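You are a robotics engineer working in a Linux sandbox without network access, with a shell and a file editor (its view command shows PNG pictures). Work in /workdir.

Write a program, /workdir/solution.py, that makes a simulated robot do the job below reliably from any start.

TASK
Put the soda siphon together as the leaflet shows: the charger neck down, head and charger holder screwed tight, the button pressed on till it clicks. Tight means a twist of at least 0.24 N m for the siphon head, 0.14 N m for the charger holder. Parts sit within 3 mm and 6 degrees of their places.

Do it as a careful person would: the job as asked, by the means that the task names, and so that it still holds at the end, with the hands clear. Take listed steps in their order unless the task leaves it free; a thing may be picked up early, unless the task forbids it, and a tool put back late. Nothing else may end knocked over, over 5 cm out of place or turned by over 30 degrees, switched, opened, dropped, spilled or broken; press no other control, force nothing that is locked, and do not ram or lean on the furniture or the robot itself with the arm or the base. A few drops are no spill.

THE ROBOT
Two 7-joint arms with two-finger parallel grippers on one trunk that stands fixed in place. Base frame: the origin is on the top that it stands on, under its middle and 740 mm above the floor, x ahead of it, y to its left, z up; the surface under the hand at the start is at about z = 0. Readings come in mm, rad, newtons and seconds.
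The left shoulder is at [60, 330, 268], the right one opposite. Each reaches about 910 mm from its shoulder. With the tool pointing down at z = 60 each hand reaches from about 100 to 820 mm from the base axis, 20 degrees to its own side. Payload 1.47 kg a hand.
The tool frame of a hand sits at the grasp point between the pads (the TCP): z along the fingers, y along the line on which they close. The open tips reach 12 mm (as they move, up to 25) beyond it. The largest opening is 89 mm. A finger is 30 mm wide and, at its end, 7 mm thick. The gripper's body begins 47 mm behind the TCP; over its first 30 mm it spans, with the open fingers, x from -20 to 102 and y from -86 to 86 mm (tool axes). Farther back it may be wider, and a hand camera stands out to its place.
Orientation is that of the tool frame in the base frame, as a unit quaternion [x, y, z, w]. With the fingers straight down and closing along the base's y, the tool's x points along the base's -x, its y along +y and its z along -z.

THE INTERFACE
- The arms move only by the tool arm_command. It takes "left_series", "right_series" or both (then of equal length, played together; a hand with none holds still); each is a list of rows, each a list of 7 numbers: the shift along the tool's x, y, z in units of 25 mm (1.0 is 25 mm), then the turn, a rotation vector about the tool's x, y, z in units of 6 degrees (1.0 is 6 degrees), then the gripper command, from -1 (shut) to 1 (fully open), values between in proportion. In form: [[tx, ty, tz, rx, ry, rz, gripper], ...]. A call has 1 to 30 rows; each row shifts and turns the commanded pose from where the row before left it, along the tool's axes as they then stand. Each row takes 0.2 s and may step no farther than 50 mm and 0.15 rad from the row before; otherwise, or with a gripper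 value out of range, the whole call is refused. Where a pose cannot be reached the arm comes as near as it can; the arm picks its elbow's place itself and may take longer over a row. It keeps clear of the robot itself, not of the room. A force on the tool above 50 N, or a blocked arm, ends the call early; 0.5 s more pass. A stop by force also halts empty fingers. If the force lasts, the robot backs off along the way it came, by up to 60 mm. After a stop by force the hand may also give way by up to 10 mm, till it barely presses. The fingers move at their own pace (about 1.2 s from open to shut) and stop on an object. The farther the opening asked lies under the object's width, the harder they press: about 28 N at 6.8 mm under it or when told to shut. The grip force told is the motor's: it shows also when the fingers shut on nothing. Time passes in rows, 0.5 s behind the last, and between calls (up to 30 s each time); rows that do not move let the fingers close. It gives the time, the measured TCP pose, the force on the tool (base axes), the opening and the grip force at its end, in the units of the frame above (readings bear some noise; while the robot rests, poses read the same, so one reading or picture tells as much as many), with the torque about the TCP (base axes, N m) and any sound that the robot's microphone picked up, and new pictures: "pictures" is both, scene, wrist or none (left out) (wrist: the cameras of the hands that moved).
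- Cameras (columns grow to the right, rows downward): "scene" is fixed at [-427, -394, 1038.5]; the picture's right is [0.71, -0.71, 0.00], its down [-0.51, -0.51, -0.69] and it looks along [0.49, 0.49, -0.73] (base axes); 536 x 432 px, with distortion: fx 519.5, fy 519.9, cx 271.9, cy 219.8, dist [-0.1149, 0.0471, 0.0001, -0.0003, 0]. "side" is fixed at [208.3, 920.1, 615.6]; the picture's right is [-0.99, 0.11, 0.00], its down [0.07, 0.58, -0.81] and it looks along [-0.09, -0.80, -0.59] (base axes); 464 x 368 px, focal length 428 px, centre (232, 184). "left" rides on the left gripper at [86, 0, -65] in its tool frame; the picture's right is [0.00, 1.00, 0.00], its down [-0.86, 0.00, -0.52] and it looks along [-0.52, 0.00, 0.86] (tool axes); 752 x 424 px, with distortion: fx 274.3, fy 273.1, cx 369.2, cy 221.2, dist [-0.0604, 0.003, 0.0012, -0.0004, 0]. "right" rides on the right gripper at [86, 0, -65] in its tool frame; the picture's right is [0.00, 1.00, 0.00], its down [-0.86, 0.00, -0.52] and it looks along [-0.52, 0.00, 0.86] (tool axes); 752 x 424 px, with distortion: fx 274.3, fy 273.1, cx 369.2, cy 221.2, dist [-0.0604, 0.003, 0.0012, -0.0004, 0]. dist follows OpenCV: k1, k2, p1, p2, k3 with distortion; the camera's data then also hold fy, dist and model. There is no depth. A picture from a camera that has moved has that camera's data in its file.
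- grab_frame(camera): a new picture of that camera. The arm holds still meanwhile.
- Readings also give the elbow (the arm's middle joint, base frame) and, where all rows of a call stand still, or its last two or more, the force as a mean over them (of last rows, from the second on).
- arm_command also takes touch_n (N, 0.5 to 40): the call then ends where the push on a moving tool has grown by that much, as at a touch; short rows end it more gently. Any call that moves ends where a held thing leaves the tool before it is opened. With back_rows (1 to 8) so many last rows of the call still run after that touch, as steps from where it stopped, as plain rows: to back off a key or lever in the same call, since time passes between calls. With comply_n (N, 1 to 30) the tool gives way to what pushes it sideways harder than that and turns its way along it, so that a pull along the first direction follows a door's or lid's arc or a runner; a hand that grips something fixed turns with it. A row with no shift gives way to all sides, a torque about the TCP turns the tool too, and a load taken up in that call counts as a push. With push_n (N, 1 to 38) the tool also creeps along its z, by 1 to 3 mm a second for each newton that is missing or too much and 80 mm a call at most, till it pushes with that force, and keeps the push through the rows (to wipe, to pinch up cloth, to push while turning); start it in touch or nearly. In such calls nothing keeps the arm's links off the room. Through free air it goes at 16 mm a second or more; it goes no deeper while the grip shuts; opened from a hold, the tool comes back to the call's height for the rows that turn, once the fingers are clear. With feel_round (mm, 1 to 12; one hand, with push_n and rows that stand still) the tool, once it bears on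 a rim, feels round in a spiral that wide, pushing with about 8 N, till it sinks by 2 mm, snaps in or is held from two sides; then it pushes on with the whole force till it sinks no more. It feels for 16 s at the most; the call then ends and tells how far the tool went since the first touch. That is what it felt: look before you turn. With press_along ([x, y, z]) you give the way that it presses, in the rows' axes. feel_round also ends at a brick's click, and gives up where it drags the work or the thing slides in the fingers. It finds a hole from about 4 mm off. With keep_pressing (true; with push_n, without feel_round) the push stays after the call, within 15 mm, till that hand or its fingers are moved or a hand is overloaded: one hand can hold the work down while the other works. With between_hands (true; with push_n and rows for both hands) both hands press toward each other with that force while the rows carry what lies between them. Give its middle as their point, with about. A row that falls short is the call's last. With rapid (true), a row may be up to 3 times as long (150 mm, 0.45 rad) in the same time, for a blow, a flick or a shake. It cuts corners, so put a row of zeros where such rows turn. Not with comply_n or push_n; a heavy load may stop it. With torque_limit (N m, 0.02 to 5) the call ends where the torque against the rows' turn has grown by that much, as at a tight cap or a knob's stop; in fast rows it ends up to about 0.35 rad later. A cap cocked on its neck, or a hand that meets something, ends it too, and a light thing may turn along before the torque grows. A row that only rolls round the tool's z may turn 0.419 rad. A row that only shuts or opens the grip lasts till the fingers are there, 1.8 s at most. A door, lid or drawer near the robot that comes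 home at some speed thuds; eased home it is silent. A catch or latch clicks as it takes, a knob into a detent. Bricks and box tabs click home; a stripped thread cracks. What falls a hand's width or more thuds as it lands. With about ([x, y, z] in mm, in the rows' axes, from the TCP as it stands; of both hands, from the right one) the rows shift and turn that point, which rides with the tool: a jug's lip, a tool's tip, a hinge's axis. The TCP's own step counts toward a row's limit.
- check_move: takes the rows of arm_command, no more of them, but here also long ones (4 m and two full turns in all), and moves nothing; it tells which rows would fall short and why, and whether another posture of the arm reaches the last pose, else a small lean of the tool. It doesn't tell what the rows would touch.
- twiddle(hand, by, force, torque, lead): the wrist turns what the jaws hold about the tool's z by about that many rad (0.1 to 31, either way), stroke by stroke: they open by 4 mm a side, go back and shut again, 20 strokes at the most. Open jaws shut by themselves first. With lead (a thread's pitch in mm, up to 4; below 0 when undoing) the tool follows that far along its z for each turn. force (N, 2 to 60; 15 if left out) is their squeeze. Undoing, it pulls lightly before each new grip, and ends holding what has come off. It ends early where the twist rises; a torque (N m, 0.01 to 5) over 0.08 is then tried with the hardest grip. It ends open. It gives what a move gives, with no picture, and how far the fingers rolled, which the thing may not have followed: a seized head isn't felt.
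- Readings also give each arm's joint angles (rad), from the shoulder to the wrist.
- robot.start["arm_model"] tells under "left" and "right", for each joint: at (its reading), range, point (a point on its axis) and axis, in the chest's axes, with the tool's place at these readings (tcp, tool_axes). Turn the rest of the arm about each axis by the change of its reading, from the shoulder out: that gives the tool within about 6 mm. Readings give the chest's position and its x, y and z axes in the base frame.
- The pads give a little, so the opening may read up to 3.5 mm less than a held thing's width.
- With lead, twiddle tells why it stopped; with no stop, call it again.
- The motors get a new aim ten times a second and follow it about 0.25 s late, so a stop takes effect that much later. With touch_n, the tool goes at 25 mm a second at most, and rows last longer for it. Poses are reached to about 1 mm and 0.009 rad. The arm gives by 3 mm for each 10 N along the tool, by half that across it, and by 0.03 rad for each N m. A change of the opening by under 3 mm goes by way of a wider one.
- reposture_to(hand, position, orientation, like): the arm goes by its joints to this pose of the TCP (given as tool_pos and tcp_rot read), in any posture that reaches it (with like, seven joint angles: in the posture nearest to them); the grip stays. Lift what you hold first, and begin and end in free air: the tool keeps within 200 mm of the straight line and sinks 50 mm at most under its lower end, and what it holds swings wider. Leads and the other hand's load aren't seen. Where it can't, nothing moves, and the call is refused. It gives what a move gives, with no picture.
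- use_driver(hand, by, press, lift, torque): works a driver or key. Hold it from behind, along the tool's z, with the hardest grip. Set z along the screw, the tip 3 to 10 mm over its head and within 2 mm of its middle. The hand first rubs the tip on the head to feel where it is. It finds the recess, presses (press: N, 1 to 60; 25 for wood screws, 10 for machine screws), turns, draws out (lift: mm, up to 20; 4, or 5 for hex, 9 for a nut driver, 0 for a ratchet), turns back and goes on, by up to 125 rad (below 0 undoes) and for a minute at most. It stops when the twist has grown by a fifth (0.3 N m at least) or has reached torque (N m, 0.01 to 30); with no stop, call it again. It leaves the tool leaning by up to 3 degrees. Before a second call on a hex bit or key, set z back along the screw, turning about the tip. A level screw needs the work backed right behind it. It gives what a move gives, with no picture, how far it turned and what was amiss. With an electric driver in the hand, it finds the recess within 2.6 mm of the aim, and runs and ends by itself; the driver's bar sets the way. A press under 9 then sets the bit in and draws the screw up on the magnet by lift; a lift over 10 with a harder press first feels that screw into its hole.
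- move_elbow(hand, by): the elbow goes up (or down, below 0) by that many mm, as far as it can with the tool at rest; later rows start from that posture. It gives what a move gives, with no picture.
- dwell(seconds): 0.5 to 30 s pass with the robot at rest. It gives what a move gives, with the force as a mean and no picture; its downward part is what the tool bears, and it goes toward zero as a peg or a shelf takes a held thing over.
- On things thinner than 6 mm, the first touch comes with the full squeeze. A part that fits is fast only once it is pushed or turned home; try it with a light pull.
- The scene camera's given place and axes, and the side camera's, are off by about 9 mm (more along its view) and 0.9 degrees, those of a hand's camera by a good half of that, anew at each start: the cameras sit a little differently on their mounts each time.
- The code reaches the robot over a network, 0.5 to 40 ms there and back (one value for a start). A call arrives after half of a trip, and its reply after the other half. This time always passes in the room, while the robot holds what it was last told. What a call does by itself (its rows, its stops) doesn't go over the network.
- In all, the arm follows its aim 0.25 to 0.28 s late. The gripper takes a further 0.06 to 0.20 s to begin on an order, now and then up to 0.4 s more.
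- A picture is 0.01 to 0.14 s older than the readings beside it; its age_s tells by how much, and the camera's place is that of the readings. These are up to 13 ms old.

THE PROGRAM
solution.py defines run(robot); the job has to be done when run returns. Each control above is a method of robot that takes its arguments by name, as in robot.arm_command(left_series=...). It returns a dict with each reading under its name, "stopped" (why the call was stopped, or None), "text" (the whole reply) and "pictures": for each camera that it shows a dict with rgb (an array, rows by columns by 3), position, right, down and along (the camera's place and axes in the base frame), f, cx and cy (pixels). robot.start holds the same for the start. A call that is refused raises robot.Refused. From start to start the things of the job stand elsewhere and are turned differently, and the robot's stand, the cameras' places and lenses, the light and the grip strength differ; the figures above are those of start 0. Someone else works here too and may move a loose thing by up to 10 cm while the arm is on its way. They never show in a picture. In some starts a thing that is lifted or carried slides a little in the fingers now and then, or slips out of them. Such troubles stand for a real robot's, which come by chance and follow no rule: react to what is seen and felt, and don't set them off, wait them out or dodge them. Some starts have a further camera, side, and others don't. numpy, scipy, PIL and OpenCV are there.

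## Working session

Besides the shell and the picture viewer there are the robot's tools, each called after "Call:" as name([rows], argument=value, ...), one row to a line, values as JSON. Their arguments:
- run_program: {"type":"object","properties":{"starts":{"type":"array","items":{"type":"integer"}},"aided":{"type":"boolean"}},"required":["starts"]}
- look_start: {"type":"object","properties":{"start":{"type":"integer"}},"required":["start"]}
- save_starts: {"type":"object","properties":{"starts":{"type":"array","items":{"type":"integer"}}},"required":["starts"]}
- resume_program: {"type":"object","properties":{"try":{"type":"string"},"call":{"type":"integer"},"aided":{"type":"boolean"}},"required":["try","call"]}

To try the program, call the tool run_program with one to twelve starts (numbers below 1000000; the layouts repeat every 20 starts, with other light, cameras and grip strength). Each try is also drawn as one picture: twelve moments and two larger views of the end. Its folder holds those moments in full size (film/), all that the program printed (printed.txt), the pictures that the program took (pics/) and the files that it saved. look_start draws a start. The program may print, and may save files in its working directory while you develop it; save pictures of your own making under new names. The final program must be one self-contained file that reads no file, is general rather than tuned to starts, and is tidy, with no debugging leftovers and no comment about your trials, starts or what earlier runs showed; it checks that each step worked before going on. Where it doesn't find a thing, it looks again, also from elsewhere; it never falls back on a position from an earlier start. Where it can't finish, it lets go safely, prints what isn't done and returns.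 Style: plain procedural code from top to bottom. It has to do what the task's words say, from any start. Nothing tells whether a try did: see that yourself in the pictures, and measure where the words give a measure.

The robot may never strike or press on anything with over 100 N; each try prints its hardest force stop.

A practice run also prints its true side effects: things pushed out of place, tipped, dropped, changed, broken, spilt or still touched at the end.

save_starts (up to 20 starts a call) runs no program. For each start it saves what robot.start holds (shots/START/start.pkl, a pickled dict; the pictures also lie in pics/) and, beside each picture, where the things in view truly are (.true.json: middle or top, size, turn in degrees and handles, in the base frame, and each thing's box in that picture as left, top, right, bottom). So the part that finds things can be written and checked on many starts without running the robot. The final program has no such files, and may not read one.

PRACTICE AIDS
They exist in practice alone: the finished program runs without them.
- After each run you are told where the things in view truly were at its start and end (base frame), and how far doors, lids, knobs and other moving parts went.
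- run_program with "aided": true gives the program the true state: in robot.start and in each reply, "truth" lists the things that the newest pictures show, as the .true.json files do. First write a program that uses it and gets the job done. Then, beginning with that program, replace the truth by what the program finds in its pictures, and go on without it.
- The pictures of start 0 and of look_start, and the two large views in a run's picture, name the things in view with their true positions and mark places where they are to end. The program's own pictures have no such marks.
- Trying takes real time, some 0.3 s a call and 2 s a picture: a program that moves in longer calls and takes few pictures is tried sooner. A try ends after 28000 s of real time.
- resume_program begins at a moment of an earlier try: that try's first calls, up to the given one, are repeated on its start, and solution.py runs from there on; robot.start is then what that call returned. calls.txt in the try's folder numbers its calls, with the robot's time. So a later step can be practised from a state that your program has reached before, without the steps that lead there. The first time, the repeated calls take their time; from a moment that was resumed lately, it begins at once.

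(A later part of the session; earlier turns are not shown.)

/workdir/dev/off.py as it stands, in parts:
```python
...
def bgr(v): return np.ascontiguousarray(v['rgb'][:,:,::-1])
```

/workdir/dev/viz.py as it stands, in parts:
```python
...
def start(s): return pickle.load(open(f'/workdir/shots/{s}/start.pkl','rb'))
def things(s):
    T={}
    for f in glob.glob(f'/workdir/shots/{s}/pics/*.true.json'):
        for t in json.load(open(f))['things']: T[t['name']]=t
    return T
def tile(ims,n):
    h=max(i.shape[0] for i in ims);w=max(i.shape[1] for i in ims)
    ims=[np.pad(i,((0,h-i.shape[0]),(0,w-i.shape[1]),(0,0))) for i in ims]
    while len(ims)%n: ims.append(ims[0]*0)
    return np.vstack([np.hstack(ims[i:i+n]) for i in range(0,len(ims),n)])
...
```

```bash
cd /workdir && ls -la . dev runs v | head -120 && cat dev/p1_arm.py
```

```text
.:
total 56
drwxr-xr-x  8 agent agent  4096 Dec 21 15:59 .
drwxr-xr-x 22 root  root   4096 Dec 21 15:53 ..
drwxr-xr-x  2 agent agent  4096 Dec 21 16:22 dev
drwxr-xr-x  2 agent agent  4096 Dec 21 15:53 pics
drwxr-xr-x  7 agent agent  4096 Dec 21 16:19 runs
drwxr-xr-x 22 agent agent  4096 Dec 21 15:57 shots
-rw-r--r--  1 agent agent 22699 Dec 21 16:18 solution.py
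drwxr-xr-x  3 agent agent  4096 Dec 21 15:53 start0
drwxr-xr-x  2 agent agent  4096 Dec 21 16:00 v

dev:
total 68
drwxr-xr-x 2 agent agent  4096 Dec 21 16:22 .
drwxr-xr-x 8 agent agent  4096 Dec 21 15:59 ..
-rw-r--r-- 1 agent agent  1847 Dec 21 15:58 base0.py
-rw-r--r-- 1 agent agent  2531 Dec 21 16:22 devlog.py
-rw-r--r-- 1 agent agent  3541 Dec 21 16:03 kin0.py
-rw-r--r-- 1 agent agent   580 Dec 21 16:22 off.py
-rw-r--r-- 1 agent agent 18822 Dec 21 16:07 p1_arm.py
-rw-r--r-- 1 agent agent  8078 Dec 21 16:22 p2_camera.py
-rw-r--r-- 1 agent agent  1172 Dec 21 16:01 viz.py
-rw-r--r-- 1 agent agent  2200 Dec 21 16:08 x_collect.py
-rw-r--r-- 1 agent agent  1715 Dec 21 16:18 x_probe.py

runs:
total 28
drwxr-xr-x 7 agent agent 4096 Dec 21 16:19 .
drwxr-xr-x 8 agent agent 4096 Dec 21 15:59 ..
drwxr-xr-x 4 agent agent 4096 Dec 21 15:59 002_start18
drwxr-xr-x 4 agent agent 4096 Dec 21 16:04 003_start1
drwxr-xr-x 4 agent agent 4096 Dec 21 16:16 004_start6
drwxr-xr-x 4 agent agent 4096 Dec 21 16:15 004_start7
drwxr-xr-x 4 agent agent 4096 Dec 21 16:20 005_start7

v:
total 19388
drwxr-xr-x 2 agent agent    4096 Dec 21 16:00 .
drwxr-xr-x 8 agent agent    4096 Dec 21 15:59 ..
-rw-r--r-- 1 agent agent  998965 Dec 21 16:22 a.png
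-rw-r--r-- 1 agent agent 1167577 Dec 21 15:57 l.png
-rw-r--r-- 1 agent agent 3499097 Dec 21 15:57 m0.png
-rw-r--r-- 1 agent agent 3470473 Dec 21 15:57 m1.png
-rw-r--r-- 1 agent agent 3528303 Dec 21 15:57 m2.png
-rw-r--r-- 1 agent agent 3551935 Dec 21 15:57 m3.png
-rw-r--r-- 1 agent agent 3609428 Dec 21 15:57 m4.png
"""Assemble the soda siphon: level tube, riser tube, gasket, head, button, charger, charger holder.

Units are mm, rad and newtons, in the base frame unless a name says otherwise.
"""
import math

import cv2
import numpy as np
from scipy import ndimage
from scipy.optimize import least_squares
from scipy.spatial.transform import Rotation

HANDS = ('left', 'right')
UP = np.array([0.0, 0.0, 1.0])

state = {}   # the robot, its newest readings, what each hand holds, the hand cameras' mounts
world = {}   # name of a thing -> its pose, as last seen or set down


class Trouble(Exception):
    """A step did not work."""


# ---------------------------------------------------------------- small geometry

def unit(v):
    return v / np.linalg.norm(v, axis=-1, keepdims=True)


def turn_by(vector):
    return Rotation.from_rotvec(vector).as_matrix()


def turn_of(rot):
    return Rotation.from_matrix(rot).as_rotvec()


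def heading(angle):
    return np.array([math.cos(angle), math.sin(angle), 0.0])


def tool_down(yaw, lean=0.0):
    """The tool pointing down, its camera looking toward yaw, its fingers leaning toward yaw."""
    return turn_by(UP * yaw) @ turn_by([0.0, -lean, 0.0]) @ np.diag([-1.0, 1.0, -1.0])


def standing(x, y, z=0.0, yaw=0.0):
    """The pose of an upright thing: the middle of its foot, and its axes."""
    return np.array([x, y, z], float), turn_by(UP * yaw)


def compose(outer, inner):
    return outer[0] + outer[1] @ inner[0], outer[1] @ inner[1]


def invert(pose):
    return -pose[1].T @ pose[0], pose[1].T


def shifted(pose, by):
    return pose[0] + np.asarray(by, float), pose[1]


# ---------------------------------------------------------------- kinematics

JOINT_POINTS = np.array([[0, 0, 0], [0, 0, 0], [0, 0, 293], [52.5, 0, 293],
                         [-25, 0, 635.5], [-25, 0, 635.5], [-101, 0, 732.5]])
TCP_AT_ZERO = np.array([-101, 0, 882.3])
TOOL_AT_ZERO = np.diag([-1.0, -1.0, 1.0])
JOINT_LOW = np.array([-3.054, -2.024, -3.054, -0.052, -3.054, -1.658, -3.054])
JOINT_HIGH = np.array([3.054, 2.059, 3.054, 3.159, 3.054, 3.106, 3.054])
MIRROR = {'left': -1.0, 'right': 1.0}
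WIDEST = 88.7


def shoulder(hand):
    return np.array([60.0, -330.0 * MIRROR[hand], 268.0])


def link_frames(hand, joints):
    """Turn and shift of each link from its place at zero angles, for many postures at once."""
    count = len(joints)
    rot, shift = np.tile(np.eye(3), (count, 1, 1)), np.tile(shoulder(hand), (count, 1))
    rots, shifts = [], []
    for i in range(7):
        angle = joints[:, i] * (MIRROR[hand] if i % 2 == 0 else 1.0)
        a, b = (0, 1) if i % 2 == 0 else (2, 0)
        turn = np.tile(np.eye(3), (count, 1, 1))
        turn[:, a, a] = turn[:, b, b] = np.cos(angle)
        turn[:, b, a], turn[:, a, b] = np.sin(angle), -np.sin(angle)
        pivot = shift + rot @ JOINT_POINTS[i]
        rot = rot @ turn
        shift = pivot - rot @ JOINT_POINTS[i]
        rots.append(rot)
        shifts.append(shift)
    return np.stack(rots, 1), np.stack(shifts, 1)


def tool_poses(hand, joints):
    rots, shifts = link_frames(hand, joints)
    return shifts[:, 6] + rots[:, 6] @ TCP_AT_ZERO, rots[:, 6] @ TOOL_AT_ZERO


def solve_joints(hand, places, rots, seeds, rounds=22):
    """Postures near the seeds that reach the poses, and which of them do."""
    joints = np.array(seeds, float)
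    for _ in range(rounds):
        link_rots, shifts = link_frames(hand, joints)
        tcp = shifts[:, 6] + link_rots[:, 6] @ TCP_AT_ZERO
        left_over = rots @ (link_rots[:, 6] @ TOOL_AT_ZERO).transpose(0, 2, 1)
        miss = np.hstack([(places - tcp) / 300, turn_of(left_over)])
        axes = np.stack([link_rots[:, i, :, 1] if i % 2 else link_rots[:, i, :, 2] * MIRROR[hand]
                         for i in range(7)], 1)
        pivots = shifts + np.einsum('nijk,ik->nij', link_rots, JOINT_POINTS)
        slope = np.concatenate([np.cross(axes, tcp[:, None] - pivots) / 300, axes], 2)
        normal = slope.transpose(0, 2, 1) @ slope + 1e-3 * np.eye(6)
        step = (slope @ np.linalg.solve(normal, miss[..., None]))[..., 0]
        step /= np.maximum(1, np.abs(step).max(1, keepdims=True) / 0.4)
        joints = np.clip(joints + step, JOINT_LOW + 0.04, JOINT_HIGH - 0.04)
    return joints, np.linalg.norm(miss, axis=1) < 3e-3


def seed_joints(hand, places, rots, swing):
    """Elbow-up postures that face the poses, the elbow swung aside by an angle."""
    wrists = places - 220 * rots[:, :, 2] - shoulder(hand)
    joints = np.tile([0.0, -0.3, 0.0, 2.1, 0.0, 1.3, 0.0], (len(places), 1))
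    joints[:, 0] = MIRROR[hand] * np.arctan2(wrists[:, 1], wrists[:, 0]) + swing
    joints[:, 2] = -swing
    rest = tool_poses(hand, joints)[1].transpose(0, 2, 1) @ rots
    joints[:, 6] = MIRROR[hand] * np.arctan2(rest[:, 1, 0] - rest[:, 0, 1], rest[:, 0, 0] + rest[:, 1, 1])
    return np.clip(joints, JOINT_LOW + 0.04, JOINT_HIGH - 0.04)


# ---------------------------------------------------------------- the robot's and the things' bulk

# link, x, y, z, radius: the right arm at zero angles; the left one is its mirror image
ARM_BALLS = np.array([
    [0, 0, 0, -60, 50], [0, 0, 0, 0, 54], [0, 0, 40, 0, 52],
    [1, 0, 85, 0, 52], [1, 0, 85, 60, 52], [1, 0, 70, 115, 50], [1, 0, 15, 130, 50],
    [2, 0, 0, 190, 50], [2, 25, 0, 245, 50], [2, 52, 0, 293, 52],
    [3, 52, -50, 293, 50], [3, 52, -95, 293, 48], [3, 10, -100, 350, 45], [3, -25, -90, 405, 48],
    [3, -25, -20, 415, 50], [3, -25, 0, 465, 48],
    [4, -25, 0, 510, 46], [4, -25, -50, 555, 36], [4, -25, -80, 600, 38], [4, -25, -65, 636, 44],
    [5, -25, -5, 636, 48], [5, -65, 0, 630, 48], [5, -101, 0, 615, 46], [5, -98, 0, 670, 46]])

# foot, axis, height, radius: the mast between the arms, and the arms' bases
FIXED_CYLINDERS = [
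    ([0, 0, 0], UP, 85, 50), ([-85, 0, 82], UP, 38, 38), ([-25, 0, 82], UP, 32, 40), ([42, 0, 82], UP, 32, 44),
    ([0, 0, 105], unit(np.array([-160.0, 0, 595])), 620, 24), ([-160, 0, 700], UP, 200, 26),
    ([-110, 0, 800], UP, 180, 95)]
for side in (330, -330):
    FIXED_CYLINDERS += [([60, side, 0], UP, 215, 49), ([60, side, 0], UP, 14, 66), ([-8, side, 0], UP, 65, 30)]

# foot, height, radius of the upright cylinders that enclose each part
BULK = {
    'bottle': [((0, 0, 0), 122, 30), ((0, 0, 122), 18, 19)],
    'level tube': [((0, 0, 0), 41, 16)],
    'riser tube': [((0, 0, 0), 120, 6), ((0, 0, 120), 16, 13)],
    'gasket': [((0, 0, 0), 8, 15.5)],
    'head': [((0, 0, 0), 48, 25.5), ((0, 0, 48), 22, 14), ((40, 0, 22), 34, 14), ((60, 0, 18), 24, 9), ((74, 0, 14), 24, 8)],
    'button': [((0, 0, 0), 15, 9.5)],
    'charger': [((0, 0, 0), 64, 9)],
    'holder': [((0, 0, 0), 72, 18)],
    'rack': [((0, 0, 0), 75, 10)],
}
RACK_SIZE = (220.0, 70.0, 40.0)
LEAFLET_SIZE = (420.0, 193.0, 265.0)


def tip_reach(width):
    """How far the finger tips reach beyond the TCP at an opening; they swing on an arc."""
    return math.sqrt(55.0 ** 2 - (35.5 - (WIDEST - width) / 2) ** 2) - 30.0


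def hand_balls(width):
    """x, y, z, radius in the tool frame, from the wrist to the finger tips."""
    half, tip = width / 2, tip_reach(width)
    balls = [[0, 0, -175, 43], [0, 0, -140, 43], [0, 46, -165, 14], [0, -46, -165, 14], [-40, 0, -100, 29],
             [96, 0, -80, 25], [62, 0, -108, 12], [0, 0, -70, 24]]
    for s in (-1, 1):
        balls += [[0, s * 18, -108, 35], [0, s * 29, -70, 25], [0, s * (43 + 0.37 * width), -40 - 0.31 * width, 13],
                  [0, s * (32 + 0.42 * width), -31 - 0.25 * width, 14], [0, s * (half + 12), tip - 46, 15]]
        balls += [[x, s * (half + 6.5), tip - back, 6.5] for x in (-8.5, 0, 8.5) for back in (32, 23, 14)]
        balls += [[x, s * (half + 3.5), tip - 3.5, 3.5] for x in (-11.5, -4, 4, 11.5)]
    return np.array(balls, float)


def load_balls(name, grip):
    """Balls round a held part; grip is its pose in the tool frame."""
    balls = []
    for foot, height, radius in BULK[name]:
        inset = min(height / 2, 0.7 * radius)
        for z in np.linspace(inset, height - inset, 1 + int(height / max(radius, 8))):
            balls.append([*(grip[0] + grip[1] @ (np.array(foot) + UP * z)), radius])
    return np.array(balls)


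def robot_balls(hand, joints, in_tool):
    rots, shifts = link_frames(hand, joints)
    links = ARM_BALLS[:, 0].astype(int)
    arm = np.einsum('nkij,kj->nki', rots[:, links], ARM_BALLS[:, 1:4] * [1, MIRROR[hand], 1]) + shifts[:, links]
    on_last_link = in_tool[:, :3] @ TOOL_AT_ZERO.T + TCP_AT_ZERO
    tool = on_last_link @ rots[:, 6].transpose(0, 2, 1) + shifts[:, 6, None]
    return np.concatenate([arm, tool], 1), np.concatenate([ARM_BALLS[:, 4], in_tool[:, 3]])


def cylinder_distance(points, foot, axis, height, radius):
    offset = points - np.asarray(foot, float)
    along = offset @ axis
    out = np.sqrt(np.maximum(np.einsum('...i,...i', offset, offset) - along ** 2, 0)) - radius
    over = np.abs(along - height / 2) - height / 2
    return np.hypot(np.maximum(out, 0), np.maximum(over, 0)) + np.minimum(np.maximum(out, over), 0)


def box_distance(local, size):
    out = np.abs(local - UP * size[2] / 2) - np.array(size) / 2
    return np.linalg.norm(np.maximum(out, 0), axis=-1) + np.minimum(out.max(-1), 0)


def thing_distance(points, name, pose):
    local = (points - pose[0]) @ pose[1]
    if name == 'leaflet':
        _, depth, height = LEAFLET_SIZE
        before_face = (local[..., 2] * depth - (local[..., 1] + depth / 2) * height) / math.hypot(depth, height)
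        return np.maximum(box_distance(local, LEAFLET_SIZE), before_face) - 8
    distance = np.min([cylinder_distance(local, foot, UP, height, radius) for foot, height, radius in BULK[name]], 0)
    return np.minimum(distance, box_distance(local, RACK_SIZE) - 2) if name == 'rack' else distance


def room_distance(points, skip=()):
    """Distance of points from the things on the table and from the robot's fixed parts."""
    distance = np.min([cylinder_distance(points, *cylinder) for cylinder in FIXED_CYLINDERS], 0)
    for name, pose in world.items():
        if name not in skip:
            distance = np.minimum(distance, thing_distance(points, name, pose))
    return distance


def ball_gaps(centres, radii, other_centres, other_radii):
    squares = (np.einsum('nki,nki->nk', centres, centres)[:, :, None] - 2 * centres @ other_centres.transpose(0, 2, 1)
               + np.einsum('nki,nki->nk', other_centres, other_centres)[:, None])
    return (np.sqrt(np.maximum(squares, 0)) - radii[:, None] - other_radii).min((1, 2))


def clearance(hand, joints, width, load=None, skip=(), table=True):
    """The least gap that each posture leaves to the room, the other arm and the arm itself.

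    Without table, the fingers and the load may come down to the table top."""
    if len(joints) > 400:
        return np.concatenate([clearance(hand, joints[i:i + 400], width, load, skip, table)
                               for i in range(0, len(joints), 400)])
    in_tool = hand_balls(width) if load is None else np.vstack([hand_balls(width), load_balls(*load)])
    centres, radii = robot_balls(hand, joints, in_tool)
    wrist, flange = 16, len(ARM_BALLS)
    gap = (room_distance(centres[:, 7:], skip) - radii[7:]).min(1)
    heights = centres[:, :, 2] - radii
    gap = np.minimum(gap, heights[:, :None if table else flange + 8].min(1))
    gap = np.minimum(gap, ball_gaps(centres[:, wrist:], radii[wrist:], centres[:, :7], radii[:7]) - 4)
    gap = np.minimum(gap, ball_gaps(centres[:, flange + 4:], radii[flange + 4:], centres[:, 7:17], radii[7:17]))
    other = other_hand(hand)
    others, other_radii = robot_balls(other, joints_of(other)[None], hand_balls(WIDEST)[:13])
    return np.minimum(gap, ball_gaps(centres, radii, others, other_radii) - 6)


# ---------------------------------------------------------------- readings and plain moves

def other_hand(hand):
    return 'right' if hand == 'left' else 'left'


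def joints_of(hand):
    return np.array(state['now'][hand + '_joint angles'], float)


def tool_of(hand):
    now = state['now']
    return np.array(now[hand + '_tool_pos'], float), Rotation.from_quat(now[hand + '_tcp_rot']).as_matrix()


def opening_of(hand):
    return state['now'][hand + '_opening']


def grip_value(width):
    return float(np.clip(2 * width / WIDEST - 1, -1, 1))


def rows_to(hand, goal, stride, twist=0.12):
    """Rows that lead the tool straight from where it stands to a pose."""
    place, rot = tool_of(hand)
    way, turn = goal[0] - place, turn_of(rot.T @ goal[1])
    count = max(1, math.ceil(np.linalg.norm(way) / stride), math.ceil(np.linalg.norm(turn) / twist))
    rows = []
    for _ in range(count):
        step = np.concatenate([rot.T @ way / count / 25, np.degrees(turn) / count / 6])
        rows.append([*map(float, step), grip_value(state['width'][hand])])
        rot = rot @ turn_by(turn / count)
    return rows


def play(hand, rows, **options):
    """Run rows; returns why they were stopped, or None."""
    for first in range(0, len(rows), 30):
        state['now'] = state['robot'].arm_command(**{hand + '_series': rows[first:first + 30]}, **options)
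        log_call(hand, options)  #DEV
        if state['now']['stopped']:
            return state['now']['stopped']
    return None


def slide(hand, goal, stride=20.0, **options):
    return play(hand, rows_to(hand, goal, stride), **options)


def still_rows(hand, count):
    return [[0.0] * 6 + [grip_value(state['width'][hand])] for _ in range(count)]


def set_fingers(hand, width):
    state['width'][hand] = width
    play(hand, still_rows(hand, 1))


def in_reach(hand, goal):
    reply = state['robot'].check_move(**{hand + '_series': rows_to(hand, goal, 20.0)[:30]})
    return 'fall short' not in reply['text']


# ---------------------------------------------------------------- planned moves

def joint_line(start, end, step=0.05):
    return np.linspace(start, end, 2 + int(np.abs(end - start).max() / step))


def raised(hand, joints):
    """A posture high over the table that faces the same way."""
    wrist = link_frames(hand, joints[None])
    wrist = wrist[1][0, 4] + wrist[0][0, 4] @ JOINT_POINTS[4] - shoulder(hand)
    return np.array([MIRROR[hand] * math.atan2(wrist[1], wrist[0]), -0.45, 0.0, 1.95, 0.0, 1.65, joints[6]])


def route_gap(hand, route, width, load):
    """How well a route keeps clear; near its ends it need be no clearer than they are."""
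    line = np.vstack([joint_line(a, b) for a, b in zip(route, route[1:])])
    gaps = clearance(hand, line, width, load)
    places = tool_poses(hand, line)[0]
    needed = np.minimum(*[gaps[end] - 1.5 + 0.15 * np.linalg.norm(places - places[end], axis=1) for end in (0, -1)])
    return (gaps - np.minimum(needed, 22)).min()


def find_route(hand, goal, width, load):
    """Postures to pass on the way to a goal posture, or None."""
    start = joints_of(hand)
    over_start, over_goal = raised(hand, start), raised(hand, goal)
    over_middle = (over_start + over_goal) / 2
    options = [[], [over_middle], [over_start], [over_goal], [over_start, over_goal]]
    spread = np.array([0.3, 0.3, 0.4, 0.3, 0.2, 0.25, 0.5])
    for _ in range(60):
        shares = state['dice'].uniform(0.2, 1.0, 2)
        out, back = start + shares[0] * (over_start - start), goal + shares[1] * (over_goal - goal)
        passes = np.array([out, over_middle, back]) + state['dice'].normal(size=(3, 7)) * spread * [[0.4], [1], [0.4]]
        options.append(list(np.clip(passes, JOINT_LOW + 0.1, JOINT_HIGH - 0.1)))
    for passes in options:
        if route_gap(hand, [start, *passes, goal], width, load) >= 0:
            return [*passes, goal]
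    return None


def travel(hand, goal):
    """Go by the joints to a posture; returns whether the arm got there."""
    route = find_route(hand, goal, opening_of(hand), state['load'][hand])
    if route is None:
        log('no route', hand, goal)  #DEV
        return False
    last = joints_of(hand)
    for corner in route:
        legs = 1 + int(max(np.abs(corner - last)[:6].max() / 1.0, abs(corner[6] - last[6]) / 2.6))
        for joints in np.linspace(last, corner, legs + 1)[1:]:
            places, rots = tool_poses(hand, joints[None])
            try:
                state['now'] = state['robot'].reposture_to(
                    hand=hand, position=places[0].tolist(),
                    orientation=Rotation.from_matrix(rots[0]).as_quat().tolist(), like=joints.tolist())
            except state['robot'].Refused as refusal:
                log('refused', hand, places[0], joints, refusal)  #DEV
                return False
            log_call(hand, 'reposture', joints)  #DEV
            if state['now']['stopped']:
                return False
        last = corner
    return True


def park(hand):
    """Put an arm up and out to its own side, away from the middle of the table."""
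    goal = np.array([-1.1, -0.45, 0.0, 1.95, 0.0, 1.65, float(np.clip(joints_of(hand)[6], -2.0, 2.0))])
    return np.abs(joints_of(hand) - goal).max() < 0.25 or travel(hand, goal)


def rate_approaches(hand, stages, width, load=None, skip=(), swings=(0.0, -0.9, 0.9)):
    """Rate straight approaches. stages[i] lists the tool poses of approach i, from its start to its end.

    Returns (rating, i, postures at the stages), best first, for those that are in reach and clear."""
    places = np.array([[pose[0] for pose in poses] for poses in stages] * len(swings))
    rots = np.array([[pose[1] for pose in poses] for poses in stages] * len(swings))
    index = np.tile(np.arange(len(stages)), len(swings))
    joints = seed_joints(hand, places[:, -1], rots[:, -1], np.repeat(swings, len(stages)))
    postures = np.zeros((len(index), places.shape[1], 7))
    gap = np.full(len(index), 30.0)
    alive = np.flatnonzero(np.linalg.norm(places[:, -1] - shoulder(hand), axis=1) < 950)
    postures[:, -1] = joints
    for k in reversed(range(places.shape[1])):
        if not len(alive):
            return []
        last_stage = k == places.shape[1] - 1
        seeds = postures[alive, k if last_stage else k + 1]
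        postures[alive, k], reached = solve_joints(hand, places[alive, k], rots[alive, k], seeds, 22 if last_stage else 6)
        alive = alive[reached]
        if len(alive):
            gaps = clearance(hand, postures[alive, k], width, load, skip if k else (), table=False)
            gap[alive] = np.minimum(gap[alive], gaps)
            alive = alive[gap[alive] > 2]
    margin = np.minimum(postures - JOINT_LOW, JOINT_HIGH - postures).min((1, 2))
    stretched = np.maximum(0.7 - postures[:, :, 3].min(1), 0)
    rating = (np.minimum(gap, 22) + 40 * np.minimum(margin, 0.35) - 30 * stretched
              - 2.5 * np.abs(postures[:, -1, 2]) - 2.5 * np.abs(postures[:, -1, 4]))
    return [(rating[i], index[i], postures[i]) for i in alive[np.argsort(-rating[alive])]]
```

```bash
cd /workdir && cat dev/p2_camera.py dev/devlog.py dev/off.py dev/viz.py dev/x_collect.py
```

```text
# ---------------------------------------------------------------- cameras

def make_view(name, picture):
    """A picture with its camera's data. The true place of a camera is its told one times its mount."""
    told = (np.array(picture['position'], float),
            Rotation.from_matrix(np.array([picture['right'], picture['down'], picture['along']]).T).as_matrix())
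    lens = np.array([[picture['f'], 0, picture['cx']], [0, picture.get('fy', picture['f']), picture['cy']], [0, 0, 1]])
    view = {'name': name, 'rgb': np.asarray(picture['rgb'], np.uint8), 'told': told, 'lens': lens,
            'dist': np.array(picture.get('dist', np.zeros(5)), float),
            'joints': {hand: joints_of(hand) for hand in HANDS}, 'openings': {hand: opening_of(hand) for hand in HANDS}}
    if name in HANDS:
        view['tool'] = tool_of(name)
    return view


def take_view(name):
    view = make_view(name, state['robot'].grab_frame(camera=name)['pictures'][name])
    keep_view(view)  #DEV
    return view


def camera_of(view):
    mount = state['mount'].get(view['name'])
    return view['told'] if mount is None else compose(view['told'], mount)


def project(view, points):
    """Pixels of points, and which of them lie in the picture."""
    place, rot = camera_of(view)
    local = (points - place) @ rot
    depth = np.maximum(local[..., 2], 1e-3)
    x, y = np.clip(local[..., 0] / depth, -3, 3), np.clip(local[..., 1] / depth, -3, 3)
    k1, k2, p1, p2, k3 = view['dist']
    r2 = x * x + y * y
    swell = 1 + r2 * (k1 + r2 * (k2 + r2 * k3))
    lens = view['lens']
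    u = lens[0, 0] * (x * swell + 2 * p1 * x * y + p2 * (r2 + 2 * x * x)) + lens[0, 2]
    v = lens[1, 1] * (y * swell + p1 * (r2 + 2 * y * y) + 2 * p2 * x * y) + lens[1, 2]
    rows, columns = view['rgb'].shape[:2]
    inside = (local[..., 2] > 5) & (r2 < 3.5) & (u > 1) & (u < columns - 2) & (v > 1) & (v < rows - 2)
    return np.stack([u, v], -1), inside


def lens_rays(view, pixels):
    """Directions of pixels in the camera's own axes."""
    flat = cv2.undistortPointsIter(np.array(pixels, float).reshape(-1, 1, 2), view['lens'], view['dist'], None, None,
                                   (cv2.TERM_CRITERIA_COUNT, 20, 0)).reshape(-1, 2)
    return unit(np.column_stack([flat, np.ones(len(flat))]))


def on_level(view, pixels, height):
    """Where the pixels' rays meet a level plane."""
    place, rot = camera_of(view)
    rays = lens_rays(view, pixels) @ rot.T
    return place + rays * ((height - place[2]) / np.minimum(rays[:, 2], -1e-3))[:, None]


def sample(image, pixels):
    """Values of an image between its pixels."""
    flat = pixels.reshape(-1, 2).astype(np.float32)
    grid = np.pad(flat, ((0, -len(flat) % 1024), (0, 0))).reshape(-1, 1024, 2)
    values = cv2.remap(image, grid, None, cv2.INTER_LINEAR, borderMode=cv2.BORDER_REPLICATE)
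    return values.reshape(-1, *image.shape[2:])[:len(flat)].reshape(*pixels.shape[:-1], *image.shape[2:])


# ---------------------------------------------------------------- finding how the hand cameras really sit

def features_of(view):
    if 'features' not in view:
        grey = cv2.cvtColor(view['rgb'], cv2.COLOR_RGB2GRAY)
        finder = cv2.SIFT_create(1500, contrastThreshold=0.02, enable_precise_upscale=True)
        spots, marks = finder.detectAndCompute(grey, (~robot_mask(view)).astype(np.uint8))
        if len(spots) < 2:
            view['features'] = np.zeros((0, 3)), None
        else:
            view['features'] = lens_rays(view, [spot.pt for spot in spots]), np.sqrt(marks / marks.sum(1, keepdims=True))
    return view['features']


def matched_rays(views):
    """Pairs of rays to the same spot: for each, the indices of both views and both rays."""
    pairs = []
    for i, first in enumerate(views):
        for j, second in enumerate(views[:i]):
            (rays_a, marks_a), (rays_b, marks_b) = features_of(first), features_of(second)
            if marks_a is None or marks_b is None or np.linalg.norm(first['told'][0] - second['told'][0]) < 40:
                continue
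            unlike = np.sqrt(np.maximum(2 - 2 * marks_a @ marks_b.T, 0))
            best, ranked = unlike.argmin(1), np.partition(unlike, 1, axis=1)
            good = (ranked[:, 0] < 0.8 * ranked[:, 1]) & (unlike.argmin(0)[best] == np.arange(len(best)))
            pairs += [[i, j, *rays_a[k], *rays_b[best[k]]] for k in np.flatnonzero(good)]
    return np.array(pairs).reshape(-1, 8)


def meet_rays(views, pairs):
    """Where paired rays come nearest, by how many pixels they miss, and whether they cross well."""
    cameras = [camera_of(view) for view in views]
    places, rots = np.array([c[0] for c in cameras]), np.array([c[1] for c in cameras])
    i, j = pairs[:, 0].astype(int), pairs[:, 1].astype(int)
    a, b = np.einsum('nij,nj->ni', rots[i], pairs[:, 2:5]), np.einsum('nij,nj->ni', rots[j], pairs[:, 5:8])
    base, normal = places[j] - places[i], np.cross(a, b)
    sine = np.linalg.norm(normal, axis=1) + 1e-9
    far_a = (np.cross(base, b) * normal).sum(1) / sine ** 2
    far_b = (np.cross(base, a) * normal).sum(1) / sine ** 2
    miss = 274 * (base * normal).sum(1) / sine / np.hypot(far_a, far_b)
    sound = (np.minimum(far_a, far_b) > 60) & (np.maximum(far_a, far_b) < 2000) & (sine > 0.06)
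    return (places[i] + a * far_a[:, None] + places[j] + b * far_b[:, None]) / 2, miss, sound


def calibrate(views):
    """Fit both hand cameras' mounts so that rays to the same spots meet. Returns those spots."""
    pairs = matched_rays(views)
    doubt = np.tile([6.0] * 3 + [0.012] * 3, 2)

    def misses(values, chosen):
        for hand, six in zip(HANDS, (values * doubt).reshape(2, 6)):
            state['mount'][hand] = six[:3], turn_by(six[3:])
        return np.concatenate([meet_rays(views, chosen)[1], 0.3 * values])

    values = np.zeros(12)
    for gate, scale in ((20, 4.0), (6, 1.0), (2, 0.4), (1.2, 0.3)):
        misses(values, pairs)
        _, miss, sound = meet_rays(views, pairs)
        chosen = pairs[sound & (np.abs(miss) < gate)]
        fit = least_squares(misses, values, args=(chosen,), loss='cauchy', f_scale=scale)
        values = fit.x
    misses(values, chosen)
    spread = 0.35 * np.sqrt(np.diag(np.linalg.inv(fit.jac.T @ fit.jac))) * doubt
    state['mount doubt'] = dict(zip(HANDS, spread.reshape(2, 6)[:, :3].max(1)))
    log('calibration', len(pairs), len(chosen), 'median miss', np.median(np.abs(fit.fun)), values * doubt * np.tile([1] * 3 + [57.3] * 3, 2), spread * np.tile([1] * 3 + [57.3] * 3, 2))  #DEV
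    return meet_rays(views, chosen)[0]


def robot_mask(view):
    """Where the robot itself may hide the table in a picture."""
    if 'robot mask' not in view:
        place, rot = camera_of(view)
        balls = [[*(np.array(foot) + axis * z), radius * 1.08] for foot, axis, height, radius in FIXED_CYLINDERS if height > 60
                 for z in np.linspace(min(0.7 * radius, height / 2), height - 0.4 * radius, 2 + int(2 * height / radius))]
        for hand in HANDS:
            in_tool = hand_balls(view['openings'][hand])
            if hand == view['name']:
                in_tool = in_tool[in_tool[:, 2] > -65] + [0, 0, 0, 2.0 if hand in state['mount'] else 6.0]
                balls += [[*(view['tool'][0] + view['tool'][1] @ ball[:3]), ball[3]] for ball in in_tool]
                in_tool = in_tool[:0]
            centres, radii = robot_balls(hand, view['joints'][hand][None], in_tool)
            balls += np.column_stack([centres[0], radii])[:16 if hand == view['name'] else None].tolist()
        balls = np.array(balls)
        rows, columns = view['rgb'].shape[:2]
        grid = np.mgrid[1:rows:3, 1:columns:3][::-1].transpose(1, 2, 0)
        offsets = balls[:, :3] - place
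        along = (lens_rays(view, grid.reshape(-1, 2)) @ rot.T).astype(np.float32) @ offsets.T.astype(np.float32)
        hit = (along > np.sqrt(np.maximum((offsets ** 2).sum(1) - balls[:, 3] ** 2, 1))).any(1)
        view['robot mask'] = cv2.resize(hit.reshape(grid.shape[:2]).astype(np.uint8), (columns, rows)) > 0
    return view['robot mask']


import pickle, time
np.set_printoptions(precision=2, suppress=True, linewidth=200)
def log(*a):
    print('[%.0f]' % state['now']['time_s'], *a)
def log_call(hand, what, like=None):
    now = state['now']
    state['calls'] = state.get('calls', 0) + 1
    extra = [l for l in now['text'].split('\n') if not l.startswith(('time_s', 'left_', 'right_', 'chest', 'left joints', 'right joints', 'stops so far', 'hardest press', 'stopped ('))]
    if now['stopped'] or extra or state.get('verbose'):
        log('  call', hand, what, np.array(now[hand + '_tool_pos']), 'F', np.array(now[hand + '_ft_force']), 'T', np.array(now[hand + '_wrist_torque']), 'w', now[hand + '_opening'], now[hand + '_gripper_force'], (now['stopped'] or '')[:110], extra or '')
    if like is not None and np.abs(like - joints_of(hand)).max() > 0.3:
        log('  POSTURE differs', like, joints_of(hand))
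LONG = {'bottle': 'siphon bottle', 'level tube': 'level tube', 'riser tube': 'riser tube', 'gasket': 'gasket ring', 'head': 'siphon head', 'button': 'push button', 'charger': 'gas charger', 'holder': 'charger holder', 'rack': 'tube holder', 'leaflet': 'soda siphon leaflet'}
def true_world(truth):
    out = {}
    for t in truth or []:
        for short, long in LONG.items():
            if t['name'] == long:
                yaw = math.radians(t['yaw']); c = np.array(t['centre'], float)
                if short == 'head': c = c - 27.5 * heading(yaw)
                out[short] = standing(c[0], c[1], t['foot_top_z'][0], yaw)
    return out
def dump(cam, name):
    r = state['robot'].grab_frame(camera=cam)
    d = {k: v for k, v in state['now'].items() if k not in ('pictures', 'text', 'truth')}
    d['pic'] = r['pictures'][cam]; d['cam'] = cam; d['truth'] = r.get('truth')
    pickle.dump(d, open(name + '.pkl', 'wb'))
    return d
def show(d, *names):
    for t in d.get('truth') or []:
        if any(n in t['name'] for n in names): log('   truth', t['name'], t['centre'], t['yaw'], t['tilt'], t['foot_top_z'])
def begin0(robot):
    state.update(robot=robot, now=robot.start, width={h: WIDEST for h in HANDS}, load={h: None for h in HANDS}, dice=np.random.default_rng(0), mount={})
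def keep_view(view):
    state['nview'] = state.get('nview', 0) + 1
    if state.get('save', True):
        pickle.dump({k: v for k, v in view.items()} | {'n': state['nview'], 't': state['now']['time_s'], 'mounts': dict(state['mount']), 'world': dict(world), 'load': dict(state['load']), 'tag': state.get('tag')}, open('view%03d.pkl' % state['nview'], 'wb'))
import sys,glob,os,pickle,json
sys.path.insert(0,'/workdir/dev')
import viz
from viz import tile,big
_src=''.join(open(f).read() for f in sorted(glob.glob('/workdir/dev/p[0-9]*.py')))+open('/workdir/dev/devlog.py').read()
open('/tmp/all_src.py','w').write(_src)
exec(compile(_src,'/tmp/all_src.py','exec'))
def fresh(st):
    class R: start=st
    state.clear();world.clear();begin0(R)
def old_view(f):
    d=pickle.load(open(f,'rb'));state['now']=d;v=make_view(d['cam'],d['pic']);v['file']=os.path.basename(f);return v
def bgr(v): return np.ascontiguousarray(v['rgb'][:,:,::-1])
import cv2,numpy as np,pickle,json,glob
from scipy.spatial.transform import Rotation as Rot
np.set_printoptions(precision=2,suppress=True,linewidth=170)
def proj(c,P):
    P=np.atleast_2d(np.array(P,float))-c['position']
    z=P@np.array(c['along']);x=P@np.array(c['right'])/z;y=P@np.array(c['down'])/z
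    k=c.get('dist',[0]*5);r2=x*x+y*y;f=1+k[0]*r2+k[1]*r2*r2+k[4]*r2**3
    xd=x*f+2*k[2]*x*y+k[3]*(r2+2*x*x);yd=y*f+k[2]*(r2+2*y*y)+2*k[3]*x*y
    return np.c_[c['f']*xd+c['cx'],c.get('fy',c['f'])*yd+c['cy']],z
def start(s): return pickle.load(open(f'/workdir/shots/{s}/start.pkl','rb'))
def things(s):
    T={}
    for f in glob.glob(f'/workdir/shots/{s}/pics/*.true.json'):
        for t in json.load(open(f))['things']: T[t['name']]=t
    return T
def tile(ims,n):
    h=max(i.shape[0] for i in ims);w=max(i.shape[1] for i in ims)
    ims=[np.pad(i,((0,h-i.shape[0]),(0,w-i.shape[1]),(0,0))) for i in ims]
    while len(ims)%n: ims.append(ims[0]*0)
    return np.vstack([np.hstack(ims[i:i+n]) for i in range(0,len(ims),n)])
def bgr(c): return np.ascontiguousarray(c['rgb'][:,:,::-1])
def big(im,k): return cv2.resize(im,None,fx=k,fy=k,interpolation=cv2.INTER_CUBIC)

SURVEY = [(0.8, 300, 2.7, -0.1), (0.1, 300, 2.9, 0.25), (-0.8, 330, 2.9, -0.3), (-1.5, 330, 0.0, 0.0), (-0.4, 360, 0.0, -0.3), (0.6, 360, 0.3, -0.45), (1.3, 270, 0.3, 0.0), (1.3, 240, -1.9, -0.1)]
def survey_joints(hand, bearing, reach, roll, lean):
    s = MIRROR[hand]
    place = shoulder(hand) * [1, 1, 0] + reach * heading(s * bearing) + UP * 400
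    rot = tool_down(s * (bearing + math.pi - roll), lean)
    seed = np.array([[bearing, -0.45, 0, 1.95, 0, 1.65, roll]])
    j, ok = solve_joints(hand, place[None], rot[None], seed)
    return j[0], ok[0]
def look_poses(target, dist, leans):
    out = []
    for lean in leans:
        for yaw in np.arange(12) * math.pi / 6:
            rot = tool_down(yaw, lean)
            out.append([(target - dist * rot @ np.array([-0.517, 0, 0.856]) - rot @ np.array([86, 0, -65.]), rot)])
    return out
def run(robot):
    begin0(robot)
    world.update(true_world(robot.start['truth']))
    pickle.dump(robot.start, open('start.pkl', 'wb'))
    for h in HANDS:
        p, r = tool_of(h); slide(h, (np.array([p[0], p[1], 400]), r), 40)
    for h in HANDS: log('park', park(h))
    for h in HANDS:
        for i, v in enumerate(SURVEY):
            j, ok = survey_joints(h, *v)
            log(h, v, j, ok, clearance(h, j[None], WIDEST))
            if travel(h, j):
                d = dump(h, f'sv_{h}_{i}'); world.update(true_world(d['truth']))
        park(h)
    H = {'bottle': 120, 'level tube': 25, 'riser tube': 120, 'gasket': 4, 'head': 40, 'button': 8, 'charger': 32, 'holder': 40}
    for n, z in H.items():
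        for k, (dist, leans) in enumerate([(150, [0]), (140, [0.45]), (150, [0.75]), (140, [-0.4])]):
            poses = look_poses(world[n][0] + UP * z, dist, leans)
            c = sorted([(r - 20 * np.random.rand(), h, j) for h in HANDS for r, i, j in rate_approaches(h, poses, WIDEST) if r > 15 and clearance(h, j, WIDEST)[0] > 10], key=lambda t: -t[0])
            for r, h, j in c[:4]:
                park(other_hand(h))
                if travel(h, j[0]):
                    d = dump(h, f'cu_{n.split()[0]}_{k}'); world.update(true_world(d['truth'])); break
            else: log('no view', n, k)
    for h in HANDS: park(h)
```

View /workdir/start0/pics/000_scene.png

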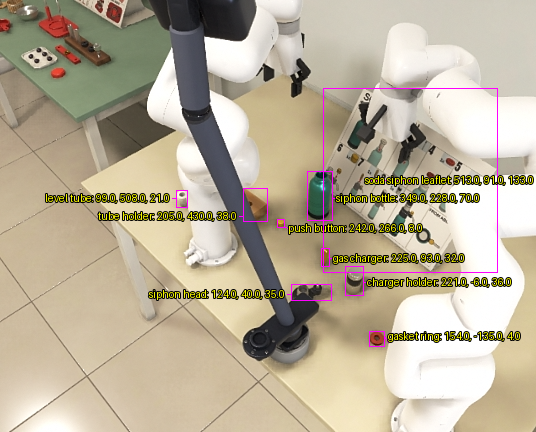

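```bash
cd /workdir && cat > /tmp/a.py <<'E'
exec(open('/workdir/dev/off.py').read())
ims=[]
for s in [0,6,11,18]:
    st=viz.start(s)
    row=[]
    for c in ['scene','side','left','right']:
        im=viz.bgr(st['pictures'][c]) if c in st['pictures'] else np.zeros((10,10,3),np.uint8)
        k=300/max(im.shape[0],1)
        im=cv2.resize(im,None,fx=k,fy=k,interpolation=cv2.INTER_AREA)
        row.append(im[:300])
    ims.append(np.hstack(row))
cv2.imwrite('v/a.png',tile(ims,1))
for s in range(20):
    T=viz.things(s)
    print(s,[ (n,t['centre'],t['yaw']) for n,t in T.items() if 'table' in n.lower() or 'wall' in n.lower() or 'bench' in n.lower()], list(viz.start(s)['pictures']))
print(T.keys())
E
python3 /tmp/a.py
```

```text
0 [] ['scene', 'right', 'left', 'side']
1 [] ['scene', 'right', 'left', 'side']
2 [] ['scene', 'right', 'left', 'side']
3 [] ['scene', 'right', 'left', 'side']
4 [] ['scene', 'right', 'left', 'side']
5 [] ['scene', 'right', 'left', 'side']
6 [] ['scene', 'right', 'left', 'side']
7 [] ['scene', 'right', 'left', 'side']
8 [] ['scene', 'right', 'left', 'side']
9 [] ['scene', 'right', 'left', 'side']
10 [] ['scene', 'right', 'left', 'side']
11 [] ['scene', 'right', 'left', 'side']
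12 [] ['scene', 'right', 'left', 'side']
13 [] ['scene', 'right', 'left', 'side']
14 [] ['scene', 'right', 'left', 'side']
15 [] ['scene', 'right', 'left', 'side']
16 [] ['scene', 'right', 'left', 'side']
17 [] ['scene', 'right', 'left', 'side']
18 [] ['scene', 'right', 'left', 'side']
19 [] ['scene', 'right', 'left', 'side']
dict_keys(['siphon bottle', 'level tube', 'riser tube', 'gasket ring', 'gas charger', 'siphon head', 'push button', 'charger holder', 'tube holder'])
```

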